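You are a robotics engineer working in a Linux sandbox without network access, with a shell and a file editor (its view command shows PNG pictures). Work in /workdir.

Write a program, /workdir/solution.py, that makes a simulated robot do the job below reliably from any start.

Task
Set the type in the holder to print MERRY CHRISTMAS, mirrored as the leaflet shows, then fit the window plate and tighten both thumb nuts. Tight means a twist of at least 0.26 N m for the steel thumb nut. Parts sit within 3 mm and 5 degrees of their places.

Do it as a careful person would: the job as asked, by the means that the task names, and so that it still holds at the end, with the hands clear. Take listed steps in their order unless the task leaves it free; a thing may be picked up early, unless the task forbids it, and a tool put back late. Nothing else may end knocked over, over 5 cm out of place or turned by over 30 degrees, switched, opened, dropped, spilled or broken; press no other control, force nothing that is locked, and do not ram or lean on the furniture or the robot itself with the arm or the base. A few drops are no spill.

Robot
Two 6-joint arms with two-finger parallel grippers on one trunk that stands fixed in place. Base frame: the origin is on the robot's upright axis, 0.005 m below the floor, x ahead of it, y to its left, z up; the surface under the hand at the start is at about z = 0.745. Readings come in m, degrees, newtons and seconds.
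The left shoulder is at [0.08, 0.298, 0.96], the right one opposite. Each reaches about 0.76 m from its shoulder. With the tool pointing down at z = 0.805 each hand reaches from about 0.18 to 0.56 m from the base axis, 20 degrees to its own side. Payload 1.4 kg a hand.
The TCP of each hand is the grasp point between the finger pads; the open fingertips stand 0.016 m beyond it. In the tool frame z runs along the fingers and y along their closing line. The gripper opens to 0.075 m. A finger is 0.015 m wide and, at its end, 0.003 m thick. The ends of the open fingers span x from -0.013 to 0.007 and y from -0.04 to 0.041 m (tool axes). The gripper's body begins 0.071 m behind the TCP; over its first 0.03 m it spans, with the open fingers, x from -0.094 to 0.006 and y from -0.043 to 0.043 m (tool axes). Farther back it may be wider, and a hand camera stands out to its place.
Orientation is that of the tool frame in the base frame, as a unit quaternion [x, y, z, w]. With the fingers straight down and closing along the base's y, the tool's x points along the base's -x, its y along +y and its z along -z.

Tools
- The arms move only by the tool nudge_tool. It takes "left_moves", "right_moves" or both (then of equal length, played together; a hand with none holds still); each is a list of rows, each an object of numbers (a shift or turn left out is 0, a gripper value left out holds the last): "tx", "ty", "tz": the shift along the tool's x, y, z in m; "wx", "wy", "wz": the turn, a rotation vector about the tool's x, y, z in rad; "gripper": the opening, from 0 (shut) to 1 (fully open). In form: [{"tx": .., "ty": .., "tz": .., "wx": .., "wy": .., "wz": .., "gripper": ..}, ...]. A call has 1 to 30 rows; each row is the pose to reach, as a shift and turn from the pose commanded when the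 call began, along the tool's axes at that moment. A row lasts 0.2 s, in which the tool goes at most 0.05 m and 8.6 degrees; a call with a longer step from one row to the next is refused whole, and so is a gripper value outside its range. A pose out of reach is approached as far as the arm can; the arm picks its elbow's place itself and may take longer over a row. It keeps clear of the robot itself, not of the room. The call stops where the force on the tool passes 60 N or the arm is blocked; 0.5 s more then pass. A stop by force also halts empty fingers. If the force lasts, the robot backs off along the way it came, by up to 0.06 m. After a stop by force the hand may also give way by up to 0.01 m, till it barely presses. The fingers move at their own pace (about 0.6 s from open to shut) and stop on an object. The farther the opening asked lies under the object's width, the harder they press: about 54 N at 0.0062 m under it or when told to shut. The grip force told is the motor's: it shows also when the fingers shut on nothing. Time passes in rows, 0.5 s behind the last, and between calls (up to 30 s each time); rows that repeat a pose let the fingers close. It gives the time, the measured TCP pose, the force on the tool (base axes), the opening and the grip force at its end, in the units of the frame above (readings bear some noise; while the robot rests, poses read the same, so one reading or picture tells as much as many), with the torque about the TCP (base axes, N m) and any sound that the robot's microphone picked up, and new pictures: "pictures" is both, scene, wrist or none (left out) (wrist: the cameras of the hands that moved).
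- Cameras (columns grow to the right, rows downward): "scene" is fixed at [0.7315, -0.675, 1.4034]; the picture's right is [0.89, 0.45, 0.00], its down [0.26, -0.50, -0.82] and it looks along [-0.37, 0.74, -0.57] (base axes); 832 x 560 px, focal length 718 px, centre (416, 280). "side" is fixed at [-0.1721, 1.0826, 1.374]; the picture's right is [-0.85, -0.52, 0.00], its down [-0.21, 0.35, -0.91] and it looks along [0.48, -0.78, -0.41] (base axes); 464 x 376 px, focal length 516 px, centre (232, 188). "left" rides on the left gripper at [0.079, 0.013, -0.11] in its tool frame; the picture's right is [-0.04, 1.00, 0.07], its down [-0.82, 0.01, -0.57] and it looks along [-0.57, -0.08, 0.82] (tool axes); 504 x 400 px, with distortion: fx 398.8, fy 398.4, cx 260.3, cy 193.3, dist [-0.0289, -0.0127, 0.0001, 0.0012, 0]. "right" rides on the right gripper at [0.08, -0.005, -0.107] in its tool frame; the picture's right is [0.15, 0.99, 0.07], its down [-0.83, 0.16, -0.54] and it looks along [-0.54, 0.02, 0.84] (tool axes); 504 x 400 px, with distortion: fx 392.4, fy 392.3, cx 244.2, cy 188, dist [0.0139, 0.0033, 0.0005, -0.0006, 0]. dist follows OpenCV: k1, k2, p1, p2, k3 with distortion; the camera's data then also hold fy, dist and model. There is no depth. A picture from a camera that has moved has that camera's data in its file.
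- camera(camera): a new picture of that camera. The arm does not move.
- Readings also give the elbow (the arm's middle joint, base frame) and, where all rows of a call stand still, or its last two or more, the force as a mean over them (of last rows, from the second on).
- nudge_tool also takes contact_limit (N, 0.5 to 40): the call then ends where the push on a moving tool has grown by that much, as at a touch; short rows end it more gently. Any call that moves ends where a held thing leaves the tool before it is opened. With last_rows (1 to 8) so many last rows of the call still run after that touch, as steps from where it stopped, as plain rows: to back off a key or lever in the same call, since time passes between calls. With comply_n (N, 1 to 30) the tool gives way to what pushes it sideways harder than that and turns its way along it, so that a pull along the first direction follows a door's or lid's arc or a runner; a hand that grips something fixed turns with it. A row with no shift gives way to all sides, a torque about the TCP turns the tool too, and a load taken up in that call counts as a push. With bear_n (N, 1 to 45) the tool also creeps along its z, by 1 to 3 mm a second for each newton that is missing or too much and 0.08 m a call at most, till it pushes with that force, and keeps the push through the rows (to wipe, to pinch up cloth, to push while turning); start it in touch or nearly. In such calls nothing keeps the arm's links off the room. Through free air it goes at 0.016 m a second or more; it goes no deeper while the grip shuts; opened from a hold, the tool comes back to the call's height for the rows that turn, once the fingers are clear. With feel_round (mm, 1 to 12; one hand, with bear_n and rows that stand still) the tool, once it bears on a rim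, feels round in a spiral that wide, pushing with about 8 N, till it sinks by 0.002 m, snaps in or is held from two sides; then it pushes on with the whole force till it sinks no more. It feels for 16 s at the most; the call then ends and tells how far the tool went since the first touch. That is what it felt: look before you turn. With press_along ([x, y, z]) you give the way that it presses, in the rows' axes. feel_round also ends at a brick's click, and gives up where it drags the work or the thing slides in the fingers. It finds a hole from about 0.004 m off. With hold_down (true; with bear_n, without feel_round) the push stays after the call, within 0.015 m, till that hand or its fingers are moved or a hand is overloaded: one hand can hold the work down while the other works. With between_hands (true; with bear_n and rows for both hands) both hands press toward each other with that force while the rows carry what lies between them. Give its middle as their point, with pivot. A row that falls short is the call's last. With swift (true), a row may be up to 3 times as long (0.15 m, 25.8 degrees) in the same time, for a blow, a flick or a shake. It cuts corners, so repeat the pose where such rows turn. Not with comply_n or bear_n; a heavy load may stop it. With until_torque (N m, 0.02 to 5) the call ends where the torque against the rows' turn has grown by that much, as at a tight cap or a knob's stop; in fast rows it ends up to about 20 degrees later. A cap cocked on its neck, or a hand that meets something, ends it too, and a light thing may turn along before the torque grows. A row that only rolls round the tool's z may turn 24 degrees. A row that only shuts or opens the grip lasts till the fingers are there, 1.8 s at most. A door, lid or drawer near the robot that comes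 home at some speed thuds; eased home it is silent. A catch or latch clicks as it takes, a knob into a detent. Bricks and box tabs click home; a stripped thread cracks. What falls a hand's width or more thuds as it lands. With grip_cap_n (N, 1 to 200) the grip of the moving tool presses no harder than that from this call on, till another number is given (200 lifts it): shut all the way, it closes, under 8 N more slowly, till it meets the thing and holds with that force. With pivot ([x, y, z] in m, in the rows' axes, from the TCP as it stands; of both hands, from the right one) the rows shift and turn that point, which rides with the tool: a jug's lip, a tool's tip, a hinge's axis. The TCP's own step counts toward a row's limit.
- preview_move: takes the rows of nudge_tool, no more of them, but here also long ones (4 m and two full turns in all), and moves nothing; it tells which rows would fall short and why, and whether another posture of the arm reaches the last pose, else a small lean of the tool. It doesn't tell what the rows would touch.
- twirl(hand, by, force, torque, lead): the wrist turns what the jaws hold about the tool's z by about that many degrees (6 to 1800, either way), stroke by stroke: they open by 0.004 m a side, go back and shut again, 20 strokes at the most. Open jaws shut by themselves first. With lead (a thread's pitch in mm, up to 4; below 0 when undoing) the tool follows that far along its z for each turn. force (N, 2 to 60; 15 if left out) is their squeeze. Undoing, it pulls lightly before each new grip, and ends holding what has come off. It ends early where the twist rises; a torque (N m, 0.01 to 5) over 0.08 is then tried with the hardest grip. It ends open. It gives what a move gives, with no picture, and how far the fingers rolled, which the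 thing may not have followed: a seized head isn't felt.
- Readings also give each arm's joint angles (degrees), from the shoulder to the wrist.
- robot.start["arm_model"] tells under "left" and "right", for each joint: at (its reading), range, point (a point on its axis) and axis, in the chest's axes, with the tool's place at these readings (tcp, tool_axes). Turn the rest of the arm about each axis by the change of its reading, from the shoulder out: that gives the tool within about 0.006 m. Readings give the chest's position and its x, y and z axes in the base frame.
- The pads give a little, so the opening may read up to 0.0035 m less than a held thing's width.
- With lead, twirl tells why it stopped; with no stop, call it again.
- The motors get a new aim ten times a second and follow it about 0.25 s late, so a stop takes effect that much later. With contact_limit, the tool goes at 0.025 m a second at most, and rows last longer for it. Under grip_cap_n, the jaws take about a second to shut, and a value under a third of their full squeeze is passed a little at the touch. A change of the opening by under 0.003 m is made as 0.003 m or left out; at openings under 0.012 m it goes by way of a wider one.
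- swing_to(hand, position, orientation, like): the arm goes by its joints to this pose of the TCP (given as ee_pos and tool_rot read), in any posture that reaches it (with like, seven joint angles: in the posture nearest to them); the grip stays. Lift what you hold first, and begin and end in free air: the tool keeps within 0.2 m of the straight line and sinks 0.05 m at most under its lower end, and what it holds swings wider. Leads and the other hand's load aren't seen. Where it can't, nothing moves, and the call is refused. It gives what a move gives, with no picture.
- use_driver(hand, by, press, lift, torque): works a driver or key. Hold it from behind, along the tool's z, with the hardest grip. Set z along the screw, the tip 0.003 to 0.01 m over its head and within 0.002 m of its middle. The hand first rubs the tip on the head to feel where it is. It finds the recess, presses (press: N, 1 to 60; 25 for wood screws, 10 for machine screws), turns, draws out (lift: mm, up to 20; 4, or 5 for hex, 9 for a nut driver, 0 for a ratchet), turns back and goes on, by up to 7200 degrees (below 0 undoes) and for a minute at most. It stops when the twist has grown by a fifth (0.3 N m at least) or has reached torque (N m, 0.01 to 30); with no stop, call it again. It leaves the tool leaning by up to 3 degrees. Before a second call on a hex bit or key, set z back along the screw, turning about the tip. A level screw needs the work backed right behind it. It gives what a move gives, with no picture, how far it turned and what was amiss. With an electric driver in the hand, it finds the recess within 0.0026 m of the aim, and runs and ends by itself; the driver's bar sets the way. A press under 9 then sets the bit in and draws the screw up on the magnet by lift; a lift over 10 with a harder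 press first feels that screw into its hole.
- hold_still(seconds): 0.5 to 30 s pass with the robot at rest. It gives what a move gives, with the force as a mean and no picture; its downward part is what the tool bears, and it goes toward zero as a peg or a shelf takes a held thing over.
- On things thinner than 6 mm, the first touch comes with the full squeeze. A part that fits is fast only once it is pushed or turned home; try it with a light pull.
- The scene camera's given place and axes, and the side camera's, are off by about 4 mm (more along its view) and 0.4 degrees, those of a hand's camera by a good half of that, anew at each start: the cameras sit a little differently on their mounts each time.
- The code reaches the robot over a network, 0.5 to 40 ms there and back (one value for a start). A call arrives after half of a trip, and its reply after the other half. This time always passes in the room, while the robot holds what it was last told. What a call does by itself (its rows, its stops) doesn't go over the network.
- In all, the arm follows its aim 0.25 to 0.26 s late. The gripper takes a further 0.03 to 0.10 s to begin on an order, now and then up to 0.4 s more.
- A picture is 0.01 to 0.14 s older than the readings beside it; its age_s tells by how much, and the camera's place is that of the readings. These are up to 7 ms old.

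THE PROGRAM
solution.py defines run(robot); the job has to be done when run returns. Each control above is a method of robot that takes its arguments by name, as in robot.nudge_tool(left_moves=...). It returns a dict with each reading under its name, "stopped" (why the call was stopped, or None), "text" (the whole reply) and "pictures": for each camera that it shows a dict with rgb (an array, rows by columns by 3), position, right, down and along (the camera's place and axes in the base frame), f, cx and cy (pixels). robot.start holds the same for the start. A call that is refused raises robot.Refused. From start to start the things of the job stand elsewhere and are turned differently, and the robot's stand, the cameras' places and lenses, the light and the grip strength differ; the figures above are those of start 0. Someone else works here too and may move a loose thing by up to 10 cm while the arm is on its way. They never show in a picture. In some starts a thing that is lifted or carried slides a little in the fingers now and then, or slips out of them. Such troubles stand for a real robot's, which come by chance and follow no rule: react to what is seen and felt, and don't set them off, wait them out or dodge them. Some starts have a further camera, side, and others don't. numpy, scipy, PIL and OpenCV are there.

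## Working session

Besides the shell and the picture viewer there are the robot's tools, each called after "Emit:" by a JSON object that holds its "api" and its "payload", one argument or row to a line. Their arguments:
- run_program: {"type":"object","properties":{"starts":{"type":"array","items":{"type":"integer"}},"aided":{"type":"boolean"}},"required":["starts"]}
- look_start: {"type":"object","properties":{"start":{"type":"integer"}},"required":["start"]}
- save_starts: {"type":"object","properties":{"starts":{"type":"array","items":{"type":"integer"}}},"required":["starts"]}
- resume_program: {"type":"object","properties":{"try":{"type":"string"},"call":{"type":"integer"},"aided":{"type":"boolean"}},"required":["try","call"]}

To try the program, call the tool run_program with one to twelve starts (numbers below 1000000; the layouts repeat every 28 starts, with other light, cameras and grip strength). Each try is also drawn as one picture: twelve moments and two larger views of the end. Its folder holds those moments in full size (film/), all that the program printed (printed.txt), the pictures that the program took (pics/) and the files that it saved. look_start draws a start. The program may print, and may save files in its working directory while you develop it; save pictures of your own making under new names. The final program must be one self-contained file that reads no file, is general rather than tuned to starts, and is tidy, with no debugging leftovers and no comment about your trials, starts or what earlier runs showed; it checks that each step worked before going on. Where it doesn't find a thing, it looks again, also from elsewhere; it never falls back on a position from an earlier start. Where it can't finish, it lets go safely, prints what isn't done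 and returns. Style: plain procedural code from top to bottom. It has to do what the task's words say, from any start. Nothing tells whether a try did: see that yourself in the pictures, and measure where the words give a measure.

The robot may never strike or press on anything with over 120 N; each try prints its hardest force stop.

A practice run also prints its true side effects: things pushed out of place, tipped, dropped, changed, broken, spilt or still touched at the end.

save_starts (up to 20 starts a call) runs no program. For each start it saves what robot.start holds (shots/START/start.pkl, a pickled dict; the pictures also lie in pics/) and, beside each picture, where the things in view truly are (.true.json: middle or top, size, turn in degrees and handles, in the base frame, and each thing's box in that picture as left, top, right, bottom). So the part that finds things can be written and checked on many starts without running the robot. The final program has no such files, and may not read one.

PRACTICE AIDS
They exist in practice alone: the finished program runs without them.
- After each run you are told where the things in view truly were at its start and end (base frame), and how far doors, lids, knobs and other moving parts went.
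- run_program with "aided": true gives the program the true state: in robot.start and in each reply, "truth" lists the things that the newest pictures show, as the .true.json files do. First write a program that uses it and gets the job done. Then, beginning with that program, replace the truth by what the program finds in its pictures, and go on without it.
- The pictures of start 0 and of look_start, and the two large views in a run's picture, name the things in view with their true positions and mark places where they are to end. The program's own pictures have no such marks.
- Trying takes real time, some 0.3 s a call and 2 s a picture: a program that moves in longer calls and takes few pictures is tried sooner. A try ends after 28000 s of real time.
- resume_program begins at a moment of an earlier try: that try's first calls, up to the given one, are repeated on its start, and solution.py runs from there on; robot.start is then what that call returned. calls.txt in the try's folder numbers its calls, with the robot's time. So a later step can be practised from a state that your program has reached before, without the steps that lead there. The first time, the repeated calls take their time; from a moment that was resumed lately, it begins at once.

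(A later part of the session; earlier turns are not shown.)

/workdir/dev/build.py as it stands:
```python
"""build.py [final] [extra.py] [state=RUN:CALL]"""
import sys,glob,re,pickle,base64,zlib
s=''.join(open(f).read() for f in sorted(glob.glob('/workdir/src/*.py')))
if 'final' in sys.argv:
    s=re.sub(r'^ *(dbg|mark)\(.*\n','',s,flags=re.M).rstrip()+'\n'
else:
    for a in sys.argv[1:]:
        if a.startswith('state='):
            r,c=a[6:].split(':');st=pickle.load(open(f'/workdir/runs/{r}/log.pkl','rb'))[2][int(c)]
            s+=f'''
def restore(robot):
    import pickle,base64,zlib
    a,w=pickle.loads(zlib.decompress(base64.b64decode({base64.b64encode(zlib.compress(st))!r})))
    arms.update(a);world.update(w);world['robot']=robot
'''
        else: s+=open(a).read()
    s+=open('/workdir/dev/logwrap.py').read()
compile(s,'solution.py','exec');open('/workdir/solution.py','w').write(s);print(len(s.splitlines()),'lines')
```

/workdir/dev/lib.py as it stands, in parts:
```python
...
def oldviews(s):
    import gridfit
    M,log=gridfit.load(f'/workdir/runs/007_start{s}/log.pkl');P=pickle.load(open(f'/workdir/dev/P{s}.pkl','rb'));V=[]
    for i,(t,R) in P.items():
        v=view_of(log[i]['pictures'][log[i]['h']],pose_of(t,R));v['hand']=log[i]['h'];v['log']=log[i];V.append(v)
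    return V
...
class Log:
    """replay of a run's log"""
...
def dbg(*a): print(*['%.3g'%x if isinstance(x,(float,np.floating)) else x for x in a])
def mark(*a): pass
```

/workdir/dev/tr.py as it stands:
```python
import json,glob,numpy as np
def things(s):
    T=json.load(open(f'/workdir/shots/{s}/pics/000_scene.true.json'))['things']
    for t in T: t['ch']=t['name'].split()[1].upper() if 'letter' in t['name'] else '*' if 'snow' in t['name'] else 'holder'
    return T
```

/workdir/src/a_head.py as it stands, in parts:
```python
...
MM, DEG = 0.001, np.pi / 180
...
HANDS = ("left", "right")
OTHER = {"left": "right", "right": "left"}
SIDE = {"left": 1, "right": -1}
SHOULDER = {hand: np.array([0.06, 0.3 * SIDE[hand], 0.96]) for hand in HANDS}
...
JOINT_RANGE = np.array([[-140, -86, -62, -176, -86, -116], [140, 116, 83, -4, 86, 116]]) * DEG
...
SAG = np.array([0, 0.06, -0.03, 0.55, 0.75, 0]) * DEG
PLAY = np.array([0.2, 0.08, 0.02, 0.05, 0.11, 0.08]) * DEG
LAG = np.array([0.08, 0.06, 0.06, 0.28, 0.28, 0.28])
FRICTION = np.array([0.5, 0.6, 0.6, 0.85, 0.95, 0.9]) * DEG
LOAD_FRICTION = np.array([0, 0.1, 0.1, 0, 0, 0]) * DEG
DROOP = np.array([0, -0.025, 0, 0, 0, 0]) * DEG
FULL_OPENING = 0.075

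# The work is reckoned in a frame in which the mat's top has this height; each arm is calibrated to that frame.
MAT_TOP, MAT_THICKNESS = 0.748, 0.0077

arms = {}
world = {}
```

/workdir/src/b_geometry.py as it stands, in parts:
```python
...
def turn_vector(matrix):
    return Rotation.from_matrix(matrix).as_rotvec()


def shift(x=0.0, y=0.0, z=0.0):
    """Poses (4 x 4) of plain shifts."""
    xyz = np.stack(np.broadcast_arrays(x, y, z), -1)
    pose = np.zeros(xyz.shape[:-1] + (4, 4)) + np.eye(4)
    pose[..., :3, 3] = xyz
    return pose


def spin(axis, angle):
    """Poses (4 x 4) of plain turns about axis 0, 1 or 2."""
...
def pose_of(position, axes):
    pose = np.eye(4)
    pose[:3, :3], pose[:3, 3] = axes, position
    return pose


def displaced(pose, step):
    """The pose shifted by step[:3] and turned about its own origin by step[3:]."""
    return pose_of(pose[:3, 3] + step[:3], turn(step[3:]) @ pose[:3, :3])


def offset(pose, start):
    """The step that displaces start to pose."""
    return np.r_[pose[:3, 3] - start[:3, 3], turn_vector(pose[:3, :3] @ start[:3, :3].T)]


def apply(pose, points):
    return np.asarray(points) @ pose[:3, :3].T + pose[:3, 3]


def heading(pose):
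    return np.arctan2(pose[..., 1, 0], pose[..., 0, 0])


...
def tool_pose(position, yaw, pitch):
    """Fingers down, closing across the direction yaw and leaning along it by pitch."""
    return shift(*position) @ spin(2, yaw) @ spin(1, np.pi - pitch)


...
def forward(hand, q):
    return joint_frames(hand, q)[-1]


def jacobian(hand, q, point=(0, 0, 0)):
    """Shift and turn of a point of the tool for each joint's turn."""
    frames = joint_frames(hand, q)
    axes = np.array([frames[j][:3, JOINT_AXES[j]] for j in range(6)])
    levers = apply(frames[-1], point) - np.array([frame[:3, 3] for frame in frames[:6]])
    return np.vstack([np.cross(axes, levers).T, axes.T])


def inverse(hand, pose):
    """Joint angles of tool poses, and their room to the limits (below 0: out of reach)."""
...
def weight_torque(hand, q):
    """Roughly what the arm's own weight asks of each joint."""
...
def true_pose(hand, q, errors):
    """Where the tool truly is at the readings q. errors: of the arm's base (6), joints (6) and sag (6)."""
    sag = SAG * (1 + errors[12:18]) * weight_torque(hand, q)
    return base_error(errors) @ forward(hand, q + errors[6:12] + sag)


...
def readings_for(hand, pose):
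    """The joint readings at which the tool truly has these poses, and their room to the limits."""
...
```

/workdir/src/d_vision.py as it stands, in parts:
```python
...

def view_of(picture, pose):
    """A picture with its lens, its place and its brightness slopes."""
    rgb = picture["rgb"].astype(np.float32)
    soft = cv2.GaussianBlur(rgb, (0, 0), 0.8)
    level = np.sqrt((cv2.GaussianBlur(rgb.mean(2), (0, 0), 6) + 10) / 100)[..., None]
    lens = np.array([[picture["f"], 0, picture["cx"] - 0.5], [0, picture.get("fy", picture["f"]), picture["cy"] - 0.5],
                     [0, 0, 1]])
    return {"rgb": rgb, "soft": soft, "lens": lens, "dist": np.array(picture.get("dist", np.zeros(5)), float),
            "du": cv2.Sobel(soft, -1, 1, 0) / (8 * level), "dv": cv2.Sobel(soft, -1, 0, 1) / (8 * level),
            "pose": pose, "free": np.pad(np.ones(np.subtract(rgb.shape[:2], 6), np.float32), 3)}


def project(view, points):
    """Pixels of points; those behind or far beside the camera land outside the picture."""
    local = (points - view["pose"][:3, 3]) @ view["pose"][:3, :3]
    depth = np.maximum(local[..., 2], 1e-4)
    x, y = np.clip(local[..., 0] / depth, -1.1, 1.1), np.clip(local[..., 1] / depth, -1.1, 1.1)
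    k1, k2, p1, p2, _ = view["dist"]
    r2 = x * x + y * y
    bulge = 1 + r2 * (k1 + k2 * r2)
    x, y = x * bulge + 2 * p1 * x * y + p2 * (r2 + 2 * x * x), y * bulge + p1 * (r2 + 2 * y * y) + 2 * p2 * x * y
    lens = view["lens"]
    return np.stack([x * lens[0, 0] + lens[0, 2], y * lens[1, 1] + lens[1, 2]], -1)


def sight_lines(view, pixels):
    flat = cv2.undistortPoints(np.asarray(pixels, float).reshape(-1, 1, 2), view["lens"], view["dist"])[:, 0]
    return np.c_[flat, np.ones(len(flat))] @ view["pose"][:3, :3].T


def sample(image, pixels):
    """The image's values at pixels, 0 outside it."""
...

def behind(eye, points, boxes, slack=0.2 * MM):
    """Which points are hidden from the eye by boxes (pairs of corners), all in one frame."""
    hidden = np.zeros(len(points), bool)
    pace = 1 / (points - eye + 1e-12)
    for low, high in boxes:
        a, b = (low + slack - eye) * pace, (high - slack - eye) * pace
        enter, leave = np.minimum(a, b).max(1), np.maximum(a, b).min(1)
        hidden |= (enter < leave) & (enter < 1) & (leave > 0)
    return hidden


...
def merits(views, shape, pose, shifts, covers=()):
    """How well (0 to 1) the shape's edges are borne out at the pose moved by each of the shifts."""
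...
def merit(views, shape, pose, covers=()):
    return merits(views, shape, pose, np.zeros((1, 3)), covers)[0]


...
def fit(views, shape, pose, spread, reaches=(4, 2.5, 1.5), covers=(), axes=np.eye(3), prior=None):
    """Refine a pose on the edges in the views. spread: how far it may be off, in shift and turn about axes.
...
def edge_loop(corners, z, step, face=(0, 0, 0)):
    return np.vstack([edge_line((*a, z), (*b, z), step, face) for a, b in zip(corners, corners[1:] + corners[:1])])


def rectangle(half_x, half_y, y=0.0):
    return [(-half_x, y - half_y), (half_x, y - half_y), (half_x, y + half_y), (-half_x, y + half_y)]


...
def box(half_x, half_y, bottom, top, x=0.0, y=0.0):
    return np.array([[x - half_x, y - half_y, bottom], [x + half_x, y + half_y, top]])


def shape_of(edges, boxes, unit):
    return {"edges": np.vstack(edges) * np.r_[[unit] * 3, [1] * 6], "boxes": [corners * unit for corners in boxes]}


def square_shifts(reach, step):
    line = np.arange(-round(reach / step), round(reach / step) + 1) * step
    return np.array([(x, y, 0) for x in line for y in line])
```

```bash
cd /workdir && python - <<'E'
import re
p='src/a_head.py';s=open(p).read()
s=s.replace("PLAY = np.array([0.2, 0.08, 0.02, 0.05, 0.11, 0.08]) * DEG","PLAY = np.array([0.14, 0.04, 0.02, 0.02, 0.04, 0.06]) * DEG")
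s=s.replace("LAG = np.array([0.08, 0.06, 0.06, 0.28, 0.28, 0.28])","LAG = np.array([0.1, 0.1, 0.07, 0.26, 0.27, 0.26])")
s=s.replace("FRICTION = np.array([0.5, 0.6, 0.6, 0.85, 0.95, 0.9]) * DEG","FRICTION = np.array([0.6, 0.55, 0.55, 0.87, 0.93, 0.9]) * DEG")
s=s.replace("LOAD_FRICTION = np.array([0, 0.1, 0.1, 0, 0, 0]) * DEG","LOAD_FRICTION = np.array([0, 0.12, 0.1, 0, 0, 0]) * DEG")
s=s.replace("DROOP = np.array([0, -0.025, 0, 0, 0, 0]) * DEG","DROOP = np.array([0, -0.029, -0.025, 0, 0, 0]) * DEG")
s=s.replace("FULL_OPENING = 0.075\n","FULL_OPENING = 0.075\nTIP = np.array([0, 0, 0.016])\n")
s=s.replace("MAT_TOP, MAT_THICKNESS = 0.748, 0.0077\n","MAT_TOP = 0.748\nTABLE_TOP = MAT_TOP - 0.008\nTRAVEL_HEIGHT = MAT_TOP + 0.08\n")
open(p,'w').write(s)
E
cat > src/c_motion.py <<'E'
# ---------------------------------------------------------------- the hands' shape

def finger_points():
    """Points all over one finger, from its inner face at y = 0."""
    points = []
    for depth in np.r_[0:32:4, 34:91:8] * MM:
        flare = np.interp(depth, (0, 0.03, 0.05, 0.06, 0.066), (0.0055, 0.033, 0.054, 0.072, 0.094))
        thickness = np.interp(depth, (0, 0.028, 0.07), (0.002, 0.007, 0.022))
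        points += [(x, y, TIP[2] - depth) for x in np.linspace(-flare, 0.006, 4 + int(flare / 0.011))
                   for y in (0, thickness)]
    return np.array(points)


FINGER = finger_points()
CORNERS = np.array(list(itertools.product((-1, 1), repeat=3)))


def fingers(width):
    return [(FINGER + [0, width / 2, 0]) * [1, side, 1] for side in (1, -1)]


def hand_points(hand, width):
    return np.vstack(fingers(width) + [apply(arms[hand]["camera"], CORNERS * 0.016 - [0, 0, 0.013])])


def lowest(hand, poses, width=FULL_OPENING):
    return (poses[..., 2, :3] @ hand_points(hand, width).T).min(-1) + poses[..., 2, 3]


# ---------------------------------------------------------------- moving

def take_readings(reply):
    for hand in HANDS:
        arm, side = arms[hand], SIDE[hand]
        q = (np.delete(reply[hand + "_joint angles"], 2) - [0, 0, 90, 90, 90, 0]) * DEG * [-side, 1, 1, 1, side, side]
        slope = jacobian(hand, q)[:3]
        miss = reply[hand + "_ee_pos"] - forward(hand, q)[:3, 3]
        arm["q"] = q = q + slope.T @ np.linalg.solve(slope @ slope.T + 0.01 * np.eye(3), miss)
        arm["links"] = np.clip(arm.get("links", q), q - PLAY, q + PLAY)
        arm["width"] = reply[hand + "_gripper_width"]
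        arm["torque"] = np.array(reply[hand + "_ft_torque"])
    return reply


def tool(hand):
    return true_pose(hand, arms[hand]["links"], arms[hand]["errors"])


def swing(hand, pose):
    """Go to a pose as the motors read it; this also makes the commanded pose known."""
    take_readings(world["robot"].swing_to(hand=hand, position=pose[:3, 3].tolist(),
                                          orientation=Rotation.from_matrix(pose[:3, :3]).as_quat().tolist()))
    arms[hand].update(command=pose, aim=inverse(hand, pose)[0])


def command(hand, joint_rows, width=None, **options):
    """Give the motors a list of aims, one for each row."""
    arm, poses = arms[hand], []
    for pose in forward(hand, np.asarray(joint_rows)):
        last = poses[-1] if poses else arm["command"]
        step = offset(pose, last)
        parts = 1 + int(max(norm(step[:3]) / 0.049, norm(step[3:]) / (8.4 * DEG)))
        poses += [displaced(last, step * (k + 1) / parts) for k in range(parts)]
    while poses:
        back, rows = inv(arm["command"]), []
        while poses and len(rows) < 30:
            step = offset(back @ poses[0], np.eye(4))
            if norm(step[3:]) > 2.0:
                break
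            rows.append(dict(zip(("tx", "ty", "tz", "wx", "wy", "wz"), step.round(7).tolist())))
            arm["command"] = poses.pop(0)
        if width is not None:
            rows[0]["gripper"] = float(np.clip(width / FULL_OPENING, 0, 1))
        reply = take_readings(world["robot"].nudge_tool(**{hand + "_moves": rows}, **options))
        if reply["stopped"]:
            swing(hand, forward(hand, arm["q"]))
            return reply
    arm["aim"] = np.array(joint_rows[-1])
    return reply


def dead_band(hand, q):
    """The middle and the half width of the band of aims in which friction keeps each joint still."""
    load = weight_torque(hand, q)
    back, forth = arms[hand]["drag"]
    return DROOP * load + (back + forth) / 2, FRICTION + LOAD_FRICTION * np.abs(load) + (forth - back) / 2


def follow(hand, path, width=None):
    """Lead the joints along a path, one point a row, aiming ahead by their friction and lag."""
    path = np.vstack([arms[hand]["q"], path])
    speed = np.gradient(np.vstack([path[0], path, path[-1]]), axis=0)[1:-1] / 0.2
    middle, friction = dead_band(hand, path)
    rows = path + middle + friction * np.tanh(speed / (0.1 * DEG)) + LAG * speed
    return command(hand, np.vstack([rows, path[-1] + middle[-1]]), width)


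def grip(hand, width, force=200):
    """Open or shut the fingers while the arm stays as it is."""
    command(hand, [arms[hand]["aim"]] * 3, width, grip_cap_n=force)
    return arms[hand]["width"]


def miss_of(hand, links, goal, point):
    there = shift(*point)
    return offset(goal @ there, true_pose(hand, links, arms[hand]["errors"]) @ there)


def step_to(hand, goal, slack, point=TIP, pace=0.006, width=None):
    """One short move. The big joints stick and slip, so it uses as few of them as the slack allows.

    slack: how far the point may end off sideways and in height, and the tool in tilt and in yaw."""
    arm, allowed = arms[hand], np.repeat(slack, (2, 1, 2, 1))
    for big in ((), (1,), (0,), (0, 1), (1, 2), (0, 1, 2)):
        joints, links = list(big) + [3, 4, 5], arm["links"].copy()
        for _ in range(3):
            slope = jacobian(hand, links + arm["errors"][6:12], point)[:, joints] / allowed[:, None]
            pull = slope.T @ (miss_of(hand, links, goal, point) / allowed)
            links[joints] += np.linalg.solve(slope.T @ slope + 100 * np.eye(len(joints)), pull)
        if np.abs(miss_of(hand, links, goal, point) / allowed).max() < 0.8:
            break
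    change = links - arm["links"]
    start, moving = arm["q"], np.abs(change) > 0.03 * DEG
    target = np.clip(np.where(moving, links + PLAY * np.sign(change), start), *JOINT_RANGE)
    rows = 1 + int(max(norm(miss_of(hand, arm["links"], goal, point)[:3]), 0.1 * np.abs(change).max()) / pace)
    follow(hand, np.linspace(start, target, rows + 1)[1:], width)
    return target - start, arm["q"] - start


def steer(hand, goal, slack, point=TIP, tries=6):
    """Bring the tool to a pose close by in free air, learning the joints' friction on the way."""
    arm = arms[hand]
    for count in range(tries + 1):
        there = np.all(np.abs(miss_of(hand, arm["links"], goal, point)) < np.repeat(slack, (2, 1, 2, 1)))
        dbg("   steer", miss_of(hand, arm["links"], goal, point) / np.repeat((MM, DEG), 3))
        if there or count == tries:
            return there
        wanted, got = step_to(hand, goal, slack, point)
        short = np.clip(wanted - got, -0.4 * DEG, 0.4 * DEG) * [wanted < -0.05 * DEG, wanted > 0.05 * DEG]
        arm["drag"] = np.clip(arm["drag"] + 0.3 * short, -0.6 * DEG, 0.6 * DEG)


def raised(hand, pose):
    """The pose lifted clear of everything on the table; far out, it also comes a little nearer."""
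    lift = max(TRAVEL_HEIGHT - lowest(hand, pose), 0)
    inward = (SHOULDER[hand] - pose[:3, 3]) * [1, 1, 0]
    poses = shift(*(np.linspace(0, lift, 6)[:, None] * inward / norm(inward) + [0, 0, lift]).T) @ pose
    return poses[np.minimum(readings_for(hand, poses)[1], 3 * DEG).argmax()]


def travel(hand, goal, width=None):
    """Up, across above the things, and down to the goal."""
    arm, start = arms[hand], tool(hand)
    up = readings_for(hand, np.linspace(start, raised(hand, start), 4))[0]
    down = readings_for(hand, np.linspace(raised(hand, goal), goal, 4))[0]
    across = np.linspace(up[-1], down[0], 12)[1:-1]
    poses = true_pose(hand, across, arm["errors"])
    across[:, 1] -= np.maximum(TRAVEL_HEIGHT - lowest(hand, poses), 0) / norm(poses[:, :2, 3] - SHOULDER[hand][:2], axis=1)
    path = np.clip(np.vstack([arm["q"], up[1:], across, down]), *JOINT_RANGE)
    poses = forward(hand, path)
    steps = np.array([offset(b, a) for a, b in zip(poses, poses[1:])])
    effort = np.max([norm(steps[:, :3] / [0.04, 0.04, 0.02], axis=1), norm(steps[:, 3:], axis=1) / (6.5 * DEG),
                     np.abs(np.diff(path, axis=0)).max(1) / (8 * DEG)], axis=0)
    effort = np.r_[0, np.cumsum(effort + 1e-6)]
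    rows = np.arange(int(effort[-1]) + 3)
    progress = np.cumsum(np.minimum(np.minimum(rows + 1, rows[::-1] + 0.4), 3))
    progress *= effort[-1] / progress[-1]
    follow(hand, np.array([np.interp(progress, effort, joint) for joint in path.T]).T, width)


def rest_pose(hand):
    return tool_pose((0.24, 0.53 * SIDE[hand], 0.92), 40 * DEG * SIDE[hand], 10 * DEG)


def work_with(hand):
    """Get the other hand out of the way."""
    other = OTHER[hand]
    if norm(offset(rest_pose(other), tool(other))[:3]) > 0.05:
        travel(other, rest_pose(other))


def wake(robot):
    world.clear()
    world.update(robot=robot, unit=1.03 * MM, things=[], sightings=[])
    for hand in HANDS:
        picture = robot.start["pictures"][hand]
        axes = Rotation.from_matrix(np.c_[picture["right"], picture["down"], picture["along"]]).as_matrix()
        read = pose_of(robot.start[hand + "_ee_pos"], Rotation.from_quat(robot.start[hand + "_tool_rot"]).as_matrix())
        mount = inv(read) @ pose_of(picture["position"], axes)
        arms[hand] = {"mount": mount, "camera": mount, "errors": USUAL_ERRORS, "drag": np.zeros((2, 6)),
                      "optics": optics_of(picture)}
    for hand in HANDS:
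        swing(hand, rest_pose(hand))
    take_readings(robot.hold_still(seconds=0.5))


E
python - <<'E'
p='/workdir/src/a_head.py';s=open(p).read()
s=s.replace("FULL_OPENING = 0.075\n","""USUAL_ERRORS = np.eye(18)[4] * -0.75 * DEG
ERROR_SPREAD = np.r_[[0.012] * 3, np.array([0.15, 0.3, 1, 0.3, 0.4, 0.6, 4, 3, 4]) * DEG, [0.25] * 6]
MOUNT_SPREAD = np.repeat((0.002, 0.25 * DEG), 3)
FULL_OPENING = 0.075
""")
open(p,'w').write(s)
p='/workdir/src/d_vision.py';s=open(p).read()
a=s.index('def view_of');b=s.index('def project')
s=s[:a]+'''def optics_of(picture):
    lens = [[picture["f"], 0, picture["cx"] - 0.5], [0, picture.get("fy", picture["f"]), picture["cy"] - 0.5], [0, 0, 1]]
    return {"lens": np.array(lens), "dist": np.array(picture.get("dist", np.zeros(5)), float),
            "free": np.pad(np.ones(np.subtract(picture["rgb"].shape[:2], 6), np.float32), 3)}


def view_of(picture, pose):
    """A picture with its lens, its place and its brightness slopes."""
    rgb = picture["rgb"].astype(np.float32)
    soft = cv2.GaussianBlur(rgb, (0, 0), 0.8)
    level = np.sqrt((cv2.blur(rgb.mean(2), (21, 21)) + 10) / 100)[..., None]
    return dict(optics_of(picture), pose=pose, rgb=cv2.GaussianBlur(rgb, (0, 0), 0.5),
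                du=cv2.Sobel(soft, -1, 1, 0) / (8 * level), dv=cv2.Sobel(soft, -1, 0, 1) / (8 * level))


def past_fingers(hand, width):
    """The part of a hand's picture that the hand itself leaves free."""
    view = dict(arms[hand]["optics"], pose=arms[hand]["camera"])
    free = view["free"].copy()
    for points in fingers(width) + [CORNERS * [0.05, 0.06, 0.01] - [0.043, 0, 0.079]]:
        outline = cv2.convexHull(project(view, points).round().astype(np.int32))
        cv2.fillConvexPoly(free, outline, 0)
        cv2.polylines(free, [outline], True, 0, 9)
    return free


def look(hand):
    arm = arms[hand]
    view = view_of(world["robot"].camera(camera=hand)["pictures"][hand], tool(hand) @ arm["camera"])
    return dict(view, free=past_fingers(hand, arm["width"]), hand=hand, links=arm["links"])


'''+s[b:]
s=s.replace('''def behind(''','''def redness(rgb):
    """Above 0 for wood, well below 0 for the mat."""
    return (rgb[..., 0] - rgb[..., 1]) / (rgb[..., 0] + rgb[..., 1] + 10)


def level_grid(low, high, z, step):
    """Points of a level plane: x grows with the row, y with the column."""
    x, y = np.meshgrid(np.arange(low[0], high[0], step), np.arange(low[1], high[1], step), indexing="ij")
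    return np.stack([x, y, np.full_like(x, z)], -1)


def behind(''')
open(p,'w').write(s)
E
cat > src/e_shapes.py <<'E'
# ---------------------------------------------------------------- the parts' shapes, in 260ths of the holder's length

UP = (0, 0, 1)
HOLDER_HEIGHT, POCKET_DEPTH, STUD_X, STUD_HEIGHT = 19.5, 6.5, 115, 18.5


def holder_shape(unit):
    """Origin in the middle of the top face, y toward the short pocket."""
    edges = [edge_loop(rectangle(130, 42), 0, 4), edge_loop(rectangle(130, 42), -HOLDER_HEIGHT, 8)]
    for half_length, y in ((79.3, -21), (61.8, 21)):
        edges += [edge_loop(rectangle(half_length, 13.2, y)[::-1], 0, 4, UP),
                  edge_loop(rectangle(half_length, 13.2, y), -POCKET_DEPTH, 6, UP)]
    boxes = [box(130, 42, -HOLDER_HEIGHT, -POCKET_DEPTH), box(130, 7.8, -HOLDER_HEIGHT, 0)]
    for side in (1, -1):
        boxes += [box(130, 3.9, -HOLDER_HEIGHT, 0, 0, side * 38.1), box(25.35, 42, -HOLDER_HEIGHT, 0, side * 104.65),
                  box(34.1, 21, -HOLDER_HEIGHT, 0, side * 95.9, 21), box(3, 3, -1, STUD_HEIGHT, side * STUD_X)]
    return shape_of(edges, boxes, unit)


E
cat > src/f_calibrate.py <<'E'
# ---------------------------------------------------------------- calibrating the arms on the holder

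def viewpoints(hand, point, distances, leans, yaws):
    """Tool poses within reach that show the point in the free upper part of the picture, with their joint angles."""
    arm = arms[hand]
    line = sight_lines(dict(arm["optics"], pose=arm["camera"]), (252, 90))[0]
    azimuth = np.arctan2(*(point - SHOULDER[hand])[1::-1])
    distance, lean, yaw = np.array(list(itertools.product(distances, leans, yaws))).T
    seen = arm["camera"][:3, 3] + distance[:, None] * line / norm(line)
    poses = shift(*point) @ spin(2, azimuth) @ spin(1, -lean) @ spin(2, yaw - azimuth) @ spin(1, np.pi) @ shift(*-seen.T)
    q, room = readings_for(hand, poses)
    good = (room > 4 * DEG) & (lowest(hand, poses) > MAT_TOP + 0.055) & (poses[:, 0, 3] > 0.17)
    return poses[good], q[good]


def holder_by_colour(view):
    """Roughly where a wooden oblong lies on the green mat, and how well (0 to 1) it stands out."""
    grid = level_grid((0.3, -0.42), (0.8, 0.42), MAT_TOP + 0.015, 0.004)
    pixels = project(view, grid)
    free, tint = sample(view["free"], pixels), redness(sample(view["rgb"], pixels))
    wood, mat = free * (tint > 0.08), free * (tint < -0.1)
    patch, best = level_grid((-0.18, -0.18), (0.181, 0.181), 0, 0.004), (0, None)
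    for yaw, unit in itertools.product(np.arange(-135, -44, 3) * DEG, np.array([0.92, 1, 1.08, 1.16]) * MM):
        beyond = (np.abs(apply(spin(2, -yaw), patch))[..., :2] / unit - [131, 46]).max(2)
        inside, ring = np.float32(beyond < 0), np.float32((beyond > 0) & (beyond < 16))
        score = cv2.filter2D(wood, -1, inside / inside.sum()) * cv2.filter2D(mat, -1, ring / ring.sum())
        if score.max() >= best[0]:
            x, y, _ = grid.reshape(-1, 3)[score.argmax()]
            best = (score.max(), shift(x, y, MAT_TOP + HOLDER_HEIGHT * world["unit"]) @ spin(2, yaw))
    return best


def sight_holder(view, guess):
    """Fit the holder in one view near a guess. Gives the sighting for the calibration, or None."""
    shape, shifts, trials = holder_shape(world["unit"]), square_shifts(0.014, 0.002), []
    sparse, spread = dict(shape, edges=shape["edges"][::3]), np.repeat((0.02, 0.08), 3)
    for yaw in (0, -3 * DEG, 3 * DEG):
        start = guess @ spin(2, yaw)
        for pose in (start, shift(*shifts[merits([view], sparse, start, shifts).argmax()]) @ start):
            pose = fit([view], sparse, pose, spread, (14, 9, 6, 4))[0]
            pose, information = fit([view], shape, pose, spread, (3, 2, 1.5))
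            trials.append((merit([view], shape, pose), pose, information))
        score, pose, information = max(trials, key=lambda trial: trial[0])
        if score > 0.5:
            break
    dbg("sight", score, offset(pose, guess) / np.repeat((MM, DEG), 3))
    if score < 0.35:
        return None
    scatter = 3 * inv(information + np.diag(spread ** -2)) + np.diag(np.repeat((0.5 * MM, 0.08 * DEG), 3) ** 2)
    seen = inv(view["pose"]) @ pose
    seen[:3, 3] /= world["unit"]
    return {"hand": view["hand"], "links": view["links"], "seen": seen, "weight": inv(np.linalg.cholesky(scatter))}


def adjust_arms():
    """Find the arms' and cameras' errors and the holder's place and size that explain all sightings of it."""
    hands = [hand for hand in HANDS if any(sighting["hand"] == hand for sighting in world["sightings"])]
    data = {hand: [np.array([sighting[key] for sighting in world["sightings"] if sighting["hand"] == hand])
                   for key in ("links", "seen", "weight")] for hand in hands}
    start = world["holder"]["pose"]

    def misfit(x):
        world["unit"] = unit = (1.03 + 0.05 * x[3]) * MM
        holder = shift(*start[:2, 3] + 0.1 * x[:2], MAT_TOP + HOLDER_HEIGHT * unit) @ spin(2, heading(start) + x[2])
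        world["holder"]["pose"], misses = holder, [x]
        for hand, own in zip(hands, x[4:].reshape(-1, 24)):
            arm, (links, seen, weight) = arms[hand], data[hand]
            arm["errors"] = USUAL_ERRORS + own[:18] * ERROR_SPREAD
            arm["camera"] = displaced(arm["mount"], own[18:] * MOUNT_SPREAD)
            camera = true_pose(hand, links, arm["errors"]) @ arm["camera"]
            places = (camera @ (seen[:, :, 3:] * [[unit], [unit], [unit], [1]]))[:, :3, 0] - holder[:3, 3]
            turns = turn_vector((camera @ seen)[:, :3, :3] @ holder[:3, :3].T)
            miss = (weight @ np.c_[places, turns][..., None])[..., 0]
            misses.append((miss / (1 + (miss ** 2).sum(1, keepdims=True) / 25) ** 0.25).ravel())
        return np.concatenate(misses)

    misses = misfit(least_squares(misfit, np.zeros(4 + 24 * len(hands)), method="lm", ftol=1e-3).x)
    return norm(misses[4 + 24 * len(hands):].reshape(-1, 6), axis=1)


def find_holder(hand):
    """Look about for the holder with an arm that is not calibrated yet."""
    known = [world["holder"]["pose"][:2, 3]] if "holder" in world else []
    for x, y in known + [(0.53, 0), (0.53, -0.15), (0.53, 0.15), (0.43, 0), (0.63, 0)]:
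        aim = np.array([x, y, MAT_TOP])
        for distance in (0.4, 0.34):
            poses, _ = viewpoints(hand, aim, [distance], np.arange(10, 51, 10) * DEG, [0])
            if not len(poses):
                break
            travel(hand, poses[0], FULL_OPENING)
            view = look(hand)
            score, guess = holder_by_colour(view)
            dbg("colour", score, guess[:2, 3], heading(guess) / DEG)
            sighting = score > 0.55 and sight_holder(view, guess)
            if sighting:
                world.setdefault("holder", {"kind": "holder", "pose": guess})
                return sighting
            if score < 0.1:
                break
            aim = guess[:3, 3]
    raise Unfinished("the type holder was not found")


def calibrate(hand):
    """Look at the holder from postures that differ as much as possible."""
    work_with(hand)
    world["sightings"].append(find_holder(hand))
    adjust_arms()
    holder = world["holder"]
    poses, joints = viewpoints(hand, holder["pose"][:3, 3], (0.23, 0.3, 0.38), np.arange(-10, 41, 10) * DEG,
                               heading(holder["pose"]) + np.arange(-10, 191, 20) * DEG)
    safe = (lowest(hand, poses) > TRAVEL_HEIGHT) & (poses[:, 0, 3] < holder["pose"][0, 3] + 0.03)
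    poses, joints = poses[safe], joints[safe] * [3, 1, 1, 1.5, 2, 1]
    chosen = [joints[:, 5].argmin()]
    for _ in range(8):
        chosen.append(norm(joints[:, None] - joints[chosen], axis=2).min(1).argmax())
    while chosen:
        chosen.sort(key=lambda k: -norm(offset(poses[k], tool(hand)) * np.repeat((3, 1), 3)))
        travel(hand, poses[chosen.pop()])
        view = look(hand)
        sighting = sight_holder(view, holder["pose"])
        if sighting:
            world["sightings"].append(sighting)
            misses = adjust_arms()
    dbg("calibrated", hand, misses, world["unit"] / MM, "\n", arms[hand]["errors"][:3] / MM, arms[hand]["errors"][3:12] / DEG, offset(arms[hand]["camera"], arms[hand]["mount"]) / np.repeat((MM, DEG), 3))


E
python - <<'E'
p='/workdir/src/a_head.py';s=open(p).read()
s=s.rstrip()+'''


class Unfinished(Exception):
    """A step of the job could not be done."""


'''
open(p,'w').write(s)
E
cat > dev/f5.py <<'E'
from lib import *
world['unit']=1.03*MM
for s in(0,2,7,21,24,18):
    V=oldviews(s);H=things(s)[0];n=0
    for v in V:
        c=project(v,np.array(H['centre']))
        if not(150<c[0]<350 and 40<c[1]<150): continue
        p=v['log']['pictures'][v['hand']];v['pose']=pose_of(p['position'],Rotation.from_matrix(np.c_[p['right'],p['down'],p['along']]).as_matrix());l=v['log'];h=v['hand']
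        arms[h]={'optics':optics_of(p),'camera':inv(pose_of(l[h+'_ee_pos'],Rotation.from_quat(l[h+'_tool_rot']).as_matrix()))@v['pose']};v['free']=past_fingers(h,l[h+'_gripper_width']);v['links']=0
        t=time.time();sc,g=holder_by_colour(v);print(s,h,'%.2f d%.2f t%.2f'%(sc,norm(g[:3,3]-v['pose'][:3,3]),time.time()-t),end=' ');sight_holder(v,g);n+=1
        if n==4:break
cv2.imwrite('../v/a.jpg',(v['rgb']*(1+1.*(1-v['free'][...,None]))+20*(1-v['free'][...,None]))[...,::-1].clip(0,255).astype(np.uint8))
E
cd dev; time python f5.py
```

```text
0 left 0.42 d0.26 t0.46 sight 0.464 [  6.04  -7.55 -15.14  -0.2    1.58  -0.14]
2 left 0.60 d0.31 t0.48 sight 0.732 [-3.9  65.73 14.8  -0.26 -1.92  0.22]
7 left 0.37 d0.30 t0.45 sight 0.41 [ 18.36  17.15 -21.62  -1.2   -2.8   -0.31]
7 right 0.38 d0.31 t0.45 sight 0.19 [ -2.3   -8.73 -19.11  -4.93  -2.95   0.1 ]
7 right 0.46 d0.28 t0.46 sight 0.498 [  0.31  23.32 -26.53   0.03   2.58   0.04]
21 left 0.74 d0.31 t0.45 sight 0.709 [-3.15 10.79 -5.41  0.41 -3.82 -1.58]
21 left 0.58 d0.33 t0.45 sight 0.707 [-4.16 12.88  1.15 -0.24 -3.94 -1.46]
21 left 0.43 d0.27 t0.45 sight 0.537 [  4.7    9.71 -10.83  -0.38  -4.21  -5.14]
21 right 0.43 d0.28 t0.45 sight 0.476 [  5.91  -0.3  -14.22   1.66  -0.3   -0.71]
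24 left 0.55 d0.31 t0.46 sight 0.647 [-9.67 16.94  9.9  -1.88 -6.19 -1.09]
24 left 0.42 d0.32 t0.47 sight 0.373 [-14.62   8.67  -0.85  -2.68 -12.33  -3.13]
24 left 0.44 d0.30 t0.47 sight 0.493 [-1.38 25.18  8.87 -1.32 -2.93 -4.12]
24 left 0.48 d0.31 t0.48 sight 0.491 [ 4.9   7.52 -5.35 -1.51  2.64 -3.81]
18 left 0.60 d0.28 t0.45 sight 0.47 [ 12.27 -38.5  -22.84  -1.4    2.47   1.96]
18 right 0.49 d0.31 t0.46 sight 0.605 [ 24.01  -6.93 -12.93  -0.74   0.4   -2.86]
real	0m12.322s
user	0m11.490s
sys	0m0.651s
```

View /workdir/v/a.jpg

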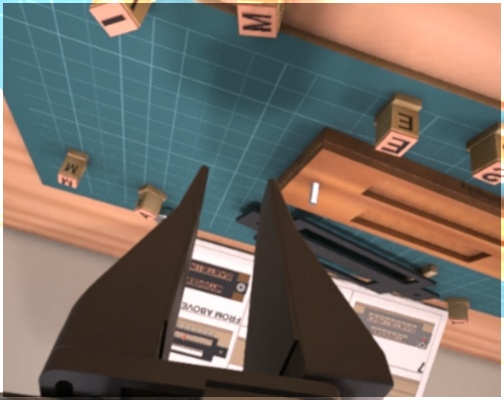

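```bash
cd /workdir && cat > src/h_survey.py <<'E'
# ---------------------------------------------------------------- surveying the table

def covering_poses(targets, distance, times):
    """Tool poses of each hand from which every target point is seen so many times."""
    options = []
    for hand in HANDS:
        arm = arms[hand]
        free = cv2.erode(past_fingers(hand, FULL_OPENING), np.ones((33, 33)))
        own = targets[targets[:, 1] * SIDE[hand] > -0.05]
        for aim in own[::1 + len(own) // 60]:
            for pose in viewpoints(hand, aim, [distance], np.arange(0, 31, 10) * DEG, np.arange(-90, 91, 45) * DEG)[0]:
                camera = pose @ arm["camera"]
                lines = camera[:3, 3] - targets
                shown = (sample(free, project(dict(arm["optics"], pose=camera), targets)) > 0.99) \
                    & (norm(lines, axis=1) < np.minimum(1.3 * distance, 1.6 * lines[:, 2]))
                if pose[0, 3] < world["back"] - 0.13:
                    options.append((hand, pose, camera[:3, 3], shown))
    chosen, need = {hand: [] for hand in HANDS}, np.full(len(targets), times)
    while options:
        hand, pose, eye, shown = max(options, key=lambda option: (need[option[3]] ** 2).sum())
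        if (need[shown] ** 2).sum() < 1 + len(targets) / 100:
            break
        chosen[hand].append(pose)
        need = np.maximum(need - shown, 0)
        options = [option for option in options if norm(option[2] - eye) > 0.05]
    return chosen


def tour(hand, poses):
    """Take a picture from each of the poses, the nearest first."""
    poses = list(poses)
    while poses:
        work_with(hand)
        poses.sort(key=lambda pose: -norm(offset(pose, tool(hand)) * np.repeat((3, 1), 3)))
        travel(hand, poses.pop(), FULL_OPENING)
        yield look(hand)


E
python - <<'E'
p='/workdir/src/f_calibrate.py';s=open(p).read()
a=s.index("    while chosen:");b=s.index("        sighting = sight_holder(view, holder")
s=s[:a]+"    for view in tour(hand, poses[chosen]):\n"+s[b:]
open(p,'w').write(s)
E
cat > dev/e2.py <<'E'
def run(robot):
    wake(robot)
    for h in HANDS: calibrate(h);mark('cal')
    world['back']=world['holder']['pose'][0,3]+.19
    G=level_grid((0.18,-0.52),(world['back']+.03,0.521),MAT_TOP+.01,.04).reshape(-1,3)
    P=covering_poses(G,.31,2);dbg({h:len(p) for h,p in P.items()})
    for h in HANDS[::-1]:
        for v in tour(h,P[h]): pass
    mark('survey')
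E
python dev/build.py dev/e2.py
cat > dev/f6.py <<'E'
from lib import *
L=Log('008_start7')
class R:
    start=dict(L.start,pictures={k:dict(p,rgb=cv2.imdecode(p['rgb'],1)) for k,p in L.start['pictures'].items()})
    def swing_to(s,**k): return s.start
    hold_still=swing_to
    def nudge_tool(s,**k): print({a:len(b) for a,b in k.items()});return s.start
wake(R());world['back']=.75
G=level_grid((0.18,-0.52),(world['back']+.03,0.521),MAT_TOP+.01,.04).reshape(-1,3)
t=time.time();P=covering_poses(G,.31,2);print(time.time()-t,{h:len(p) for h,p in P.items()})
for p in P['left']: print(p[:3,3],inverse('left',p)[0]/DEG)
t=time.time();travel('left',p);print(time.time()-t)
for y in(0,-.18):
  for d in(.4,.34): print(viewpoints('left',np.array([.53,y,.75]),[d],np.arange(10,51,10)*DEG,[0])[1]/DEG)
E
cd dev; python f6.py
```

```text
813 lines
0.25049424171447754 {'left': 20, 'right': 15}
[0.4  0.12 0.93] [-22.06  13.51  11.21 -34.72   0.14 112.05]
[0.47 0.31 0.93] [  5.71  40.64 -29.63 -11.02   0.    39.29]
[0.24 0.31 0.92] [  9.19 -21.08  44.11 -32.99   0.84  35.74]
[0.54 0.34 0.92] [  4.81  53.63 -50.75 -12.88   0.23  -4.83]
[0.54 0.22 0.92] [-14.28  43.05 -31.71 -21.34  -0.14 -75.71]
[0.23 0.11 0.93] [-37.69  -2.62  28.12 -25.5    0.    82.69]
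[0.35 0.31 0.93] [  7.81  12.38  11.76 -24.14   0.    37.19]
[ 0.46 -0.05  0.92] [-36.73  44.28 -30.98 -33.3    0.49  81.65]
[0.54 0.39 0.92] [  6.11  51.38 -46.42 -14.96   0.   -51.11]
[ 0.25 -0.06  0.93] [-55.98  19.7    3.2  -32.89   0.21 100.96]
[0.17 0.39 0.93] [ 22.02 -25.95  45.39 -19.45  -0.   -67.02]
[0.57 0.13 0.92] [-14.84  52.29 -44.84 -27.44   0.58  59.74]
[0.61 0.3  0.92] [  4.42  49.45 -40.16 -29.29   0.44  85.5 ]
[0.45 0.35 0.93] [  6.32  37.42 -24.27 -13.14  -0.    -6.32]
[0.49 0.02 0.9 ] [-34.35  47.91 -35.57 -32.34   0.4  -10.72]
[0.22 0.23 0.92] [-34.63 -25.41  47.17 -31.77  -0.06 -55.37]
[ 0.29 -0.01  0.93] [-52.29  37.22 -23.95 -13.27   0.     7.29]
[0.58 0.13 0.92] [-14.    35.74 -10.5  -55.24   0.43 103.88]
[0.21 0.35 0.93] [ 14.06 -16.04  39.23 -23.19  -0.   -14.06]
[0.57 0.31 0.91] [  3.83  45.85 -32.9  -32.94   0.64  41.05]
{'left_moves': 26}
0.007074117660522461
[[ -37.54   19.46   -5.57  -33.93    1.28   37.39]
 [ -38.58    4.18   22.68  -56.86    2.62   38.01]
 [ -39.95   -6.25   46.02  -79.7     4.4    38.54]
 [ -41.68   -9.07   66.35 -107.12    6.69   38.83]]
[[ -34.92   51.77  -52.87   -9.05   -0.01   34.96]
 [ -35.29   28.72   -8.94  -39.93    0.53   35.27]
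 [ -35.75   15.66   17.56  -63.39    1.22   35.54]
 [ -36.32    7.79   38.97  -86.95    2.09   35.72]
 [ -37.      7.08   56.77 -114.09    3.13   35.76]]
[[ -50.75   30.44  -13.23  -47.57    2.08   50.35]
 [ -51.59   18.29   16.84  -75.46    3.41   50.57]
 [ -52.55   14.47   38.98 -103.77    4.95   50.53]]
[[ -48.2    41.66  -22.82  -49.33    0.82   48.13]
 [ -48.56   30.16    6.74  -77.42    1.47   48.23]
 [ -48.96   26.6    27.26 -104.41    2.22   48.19]]
```

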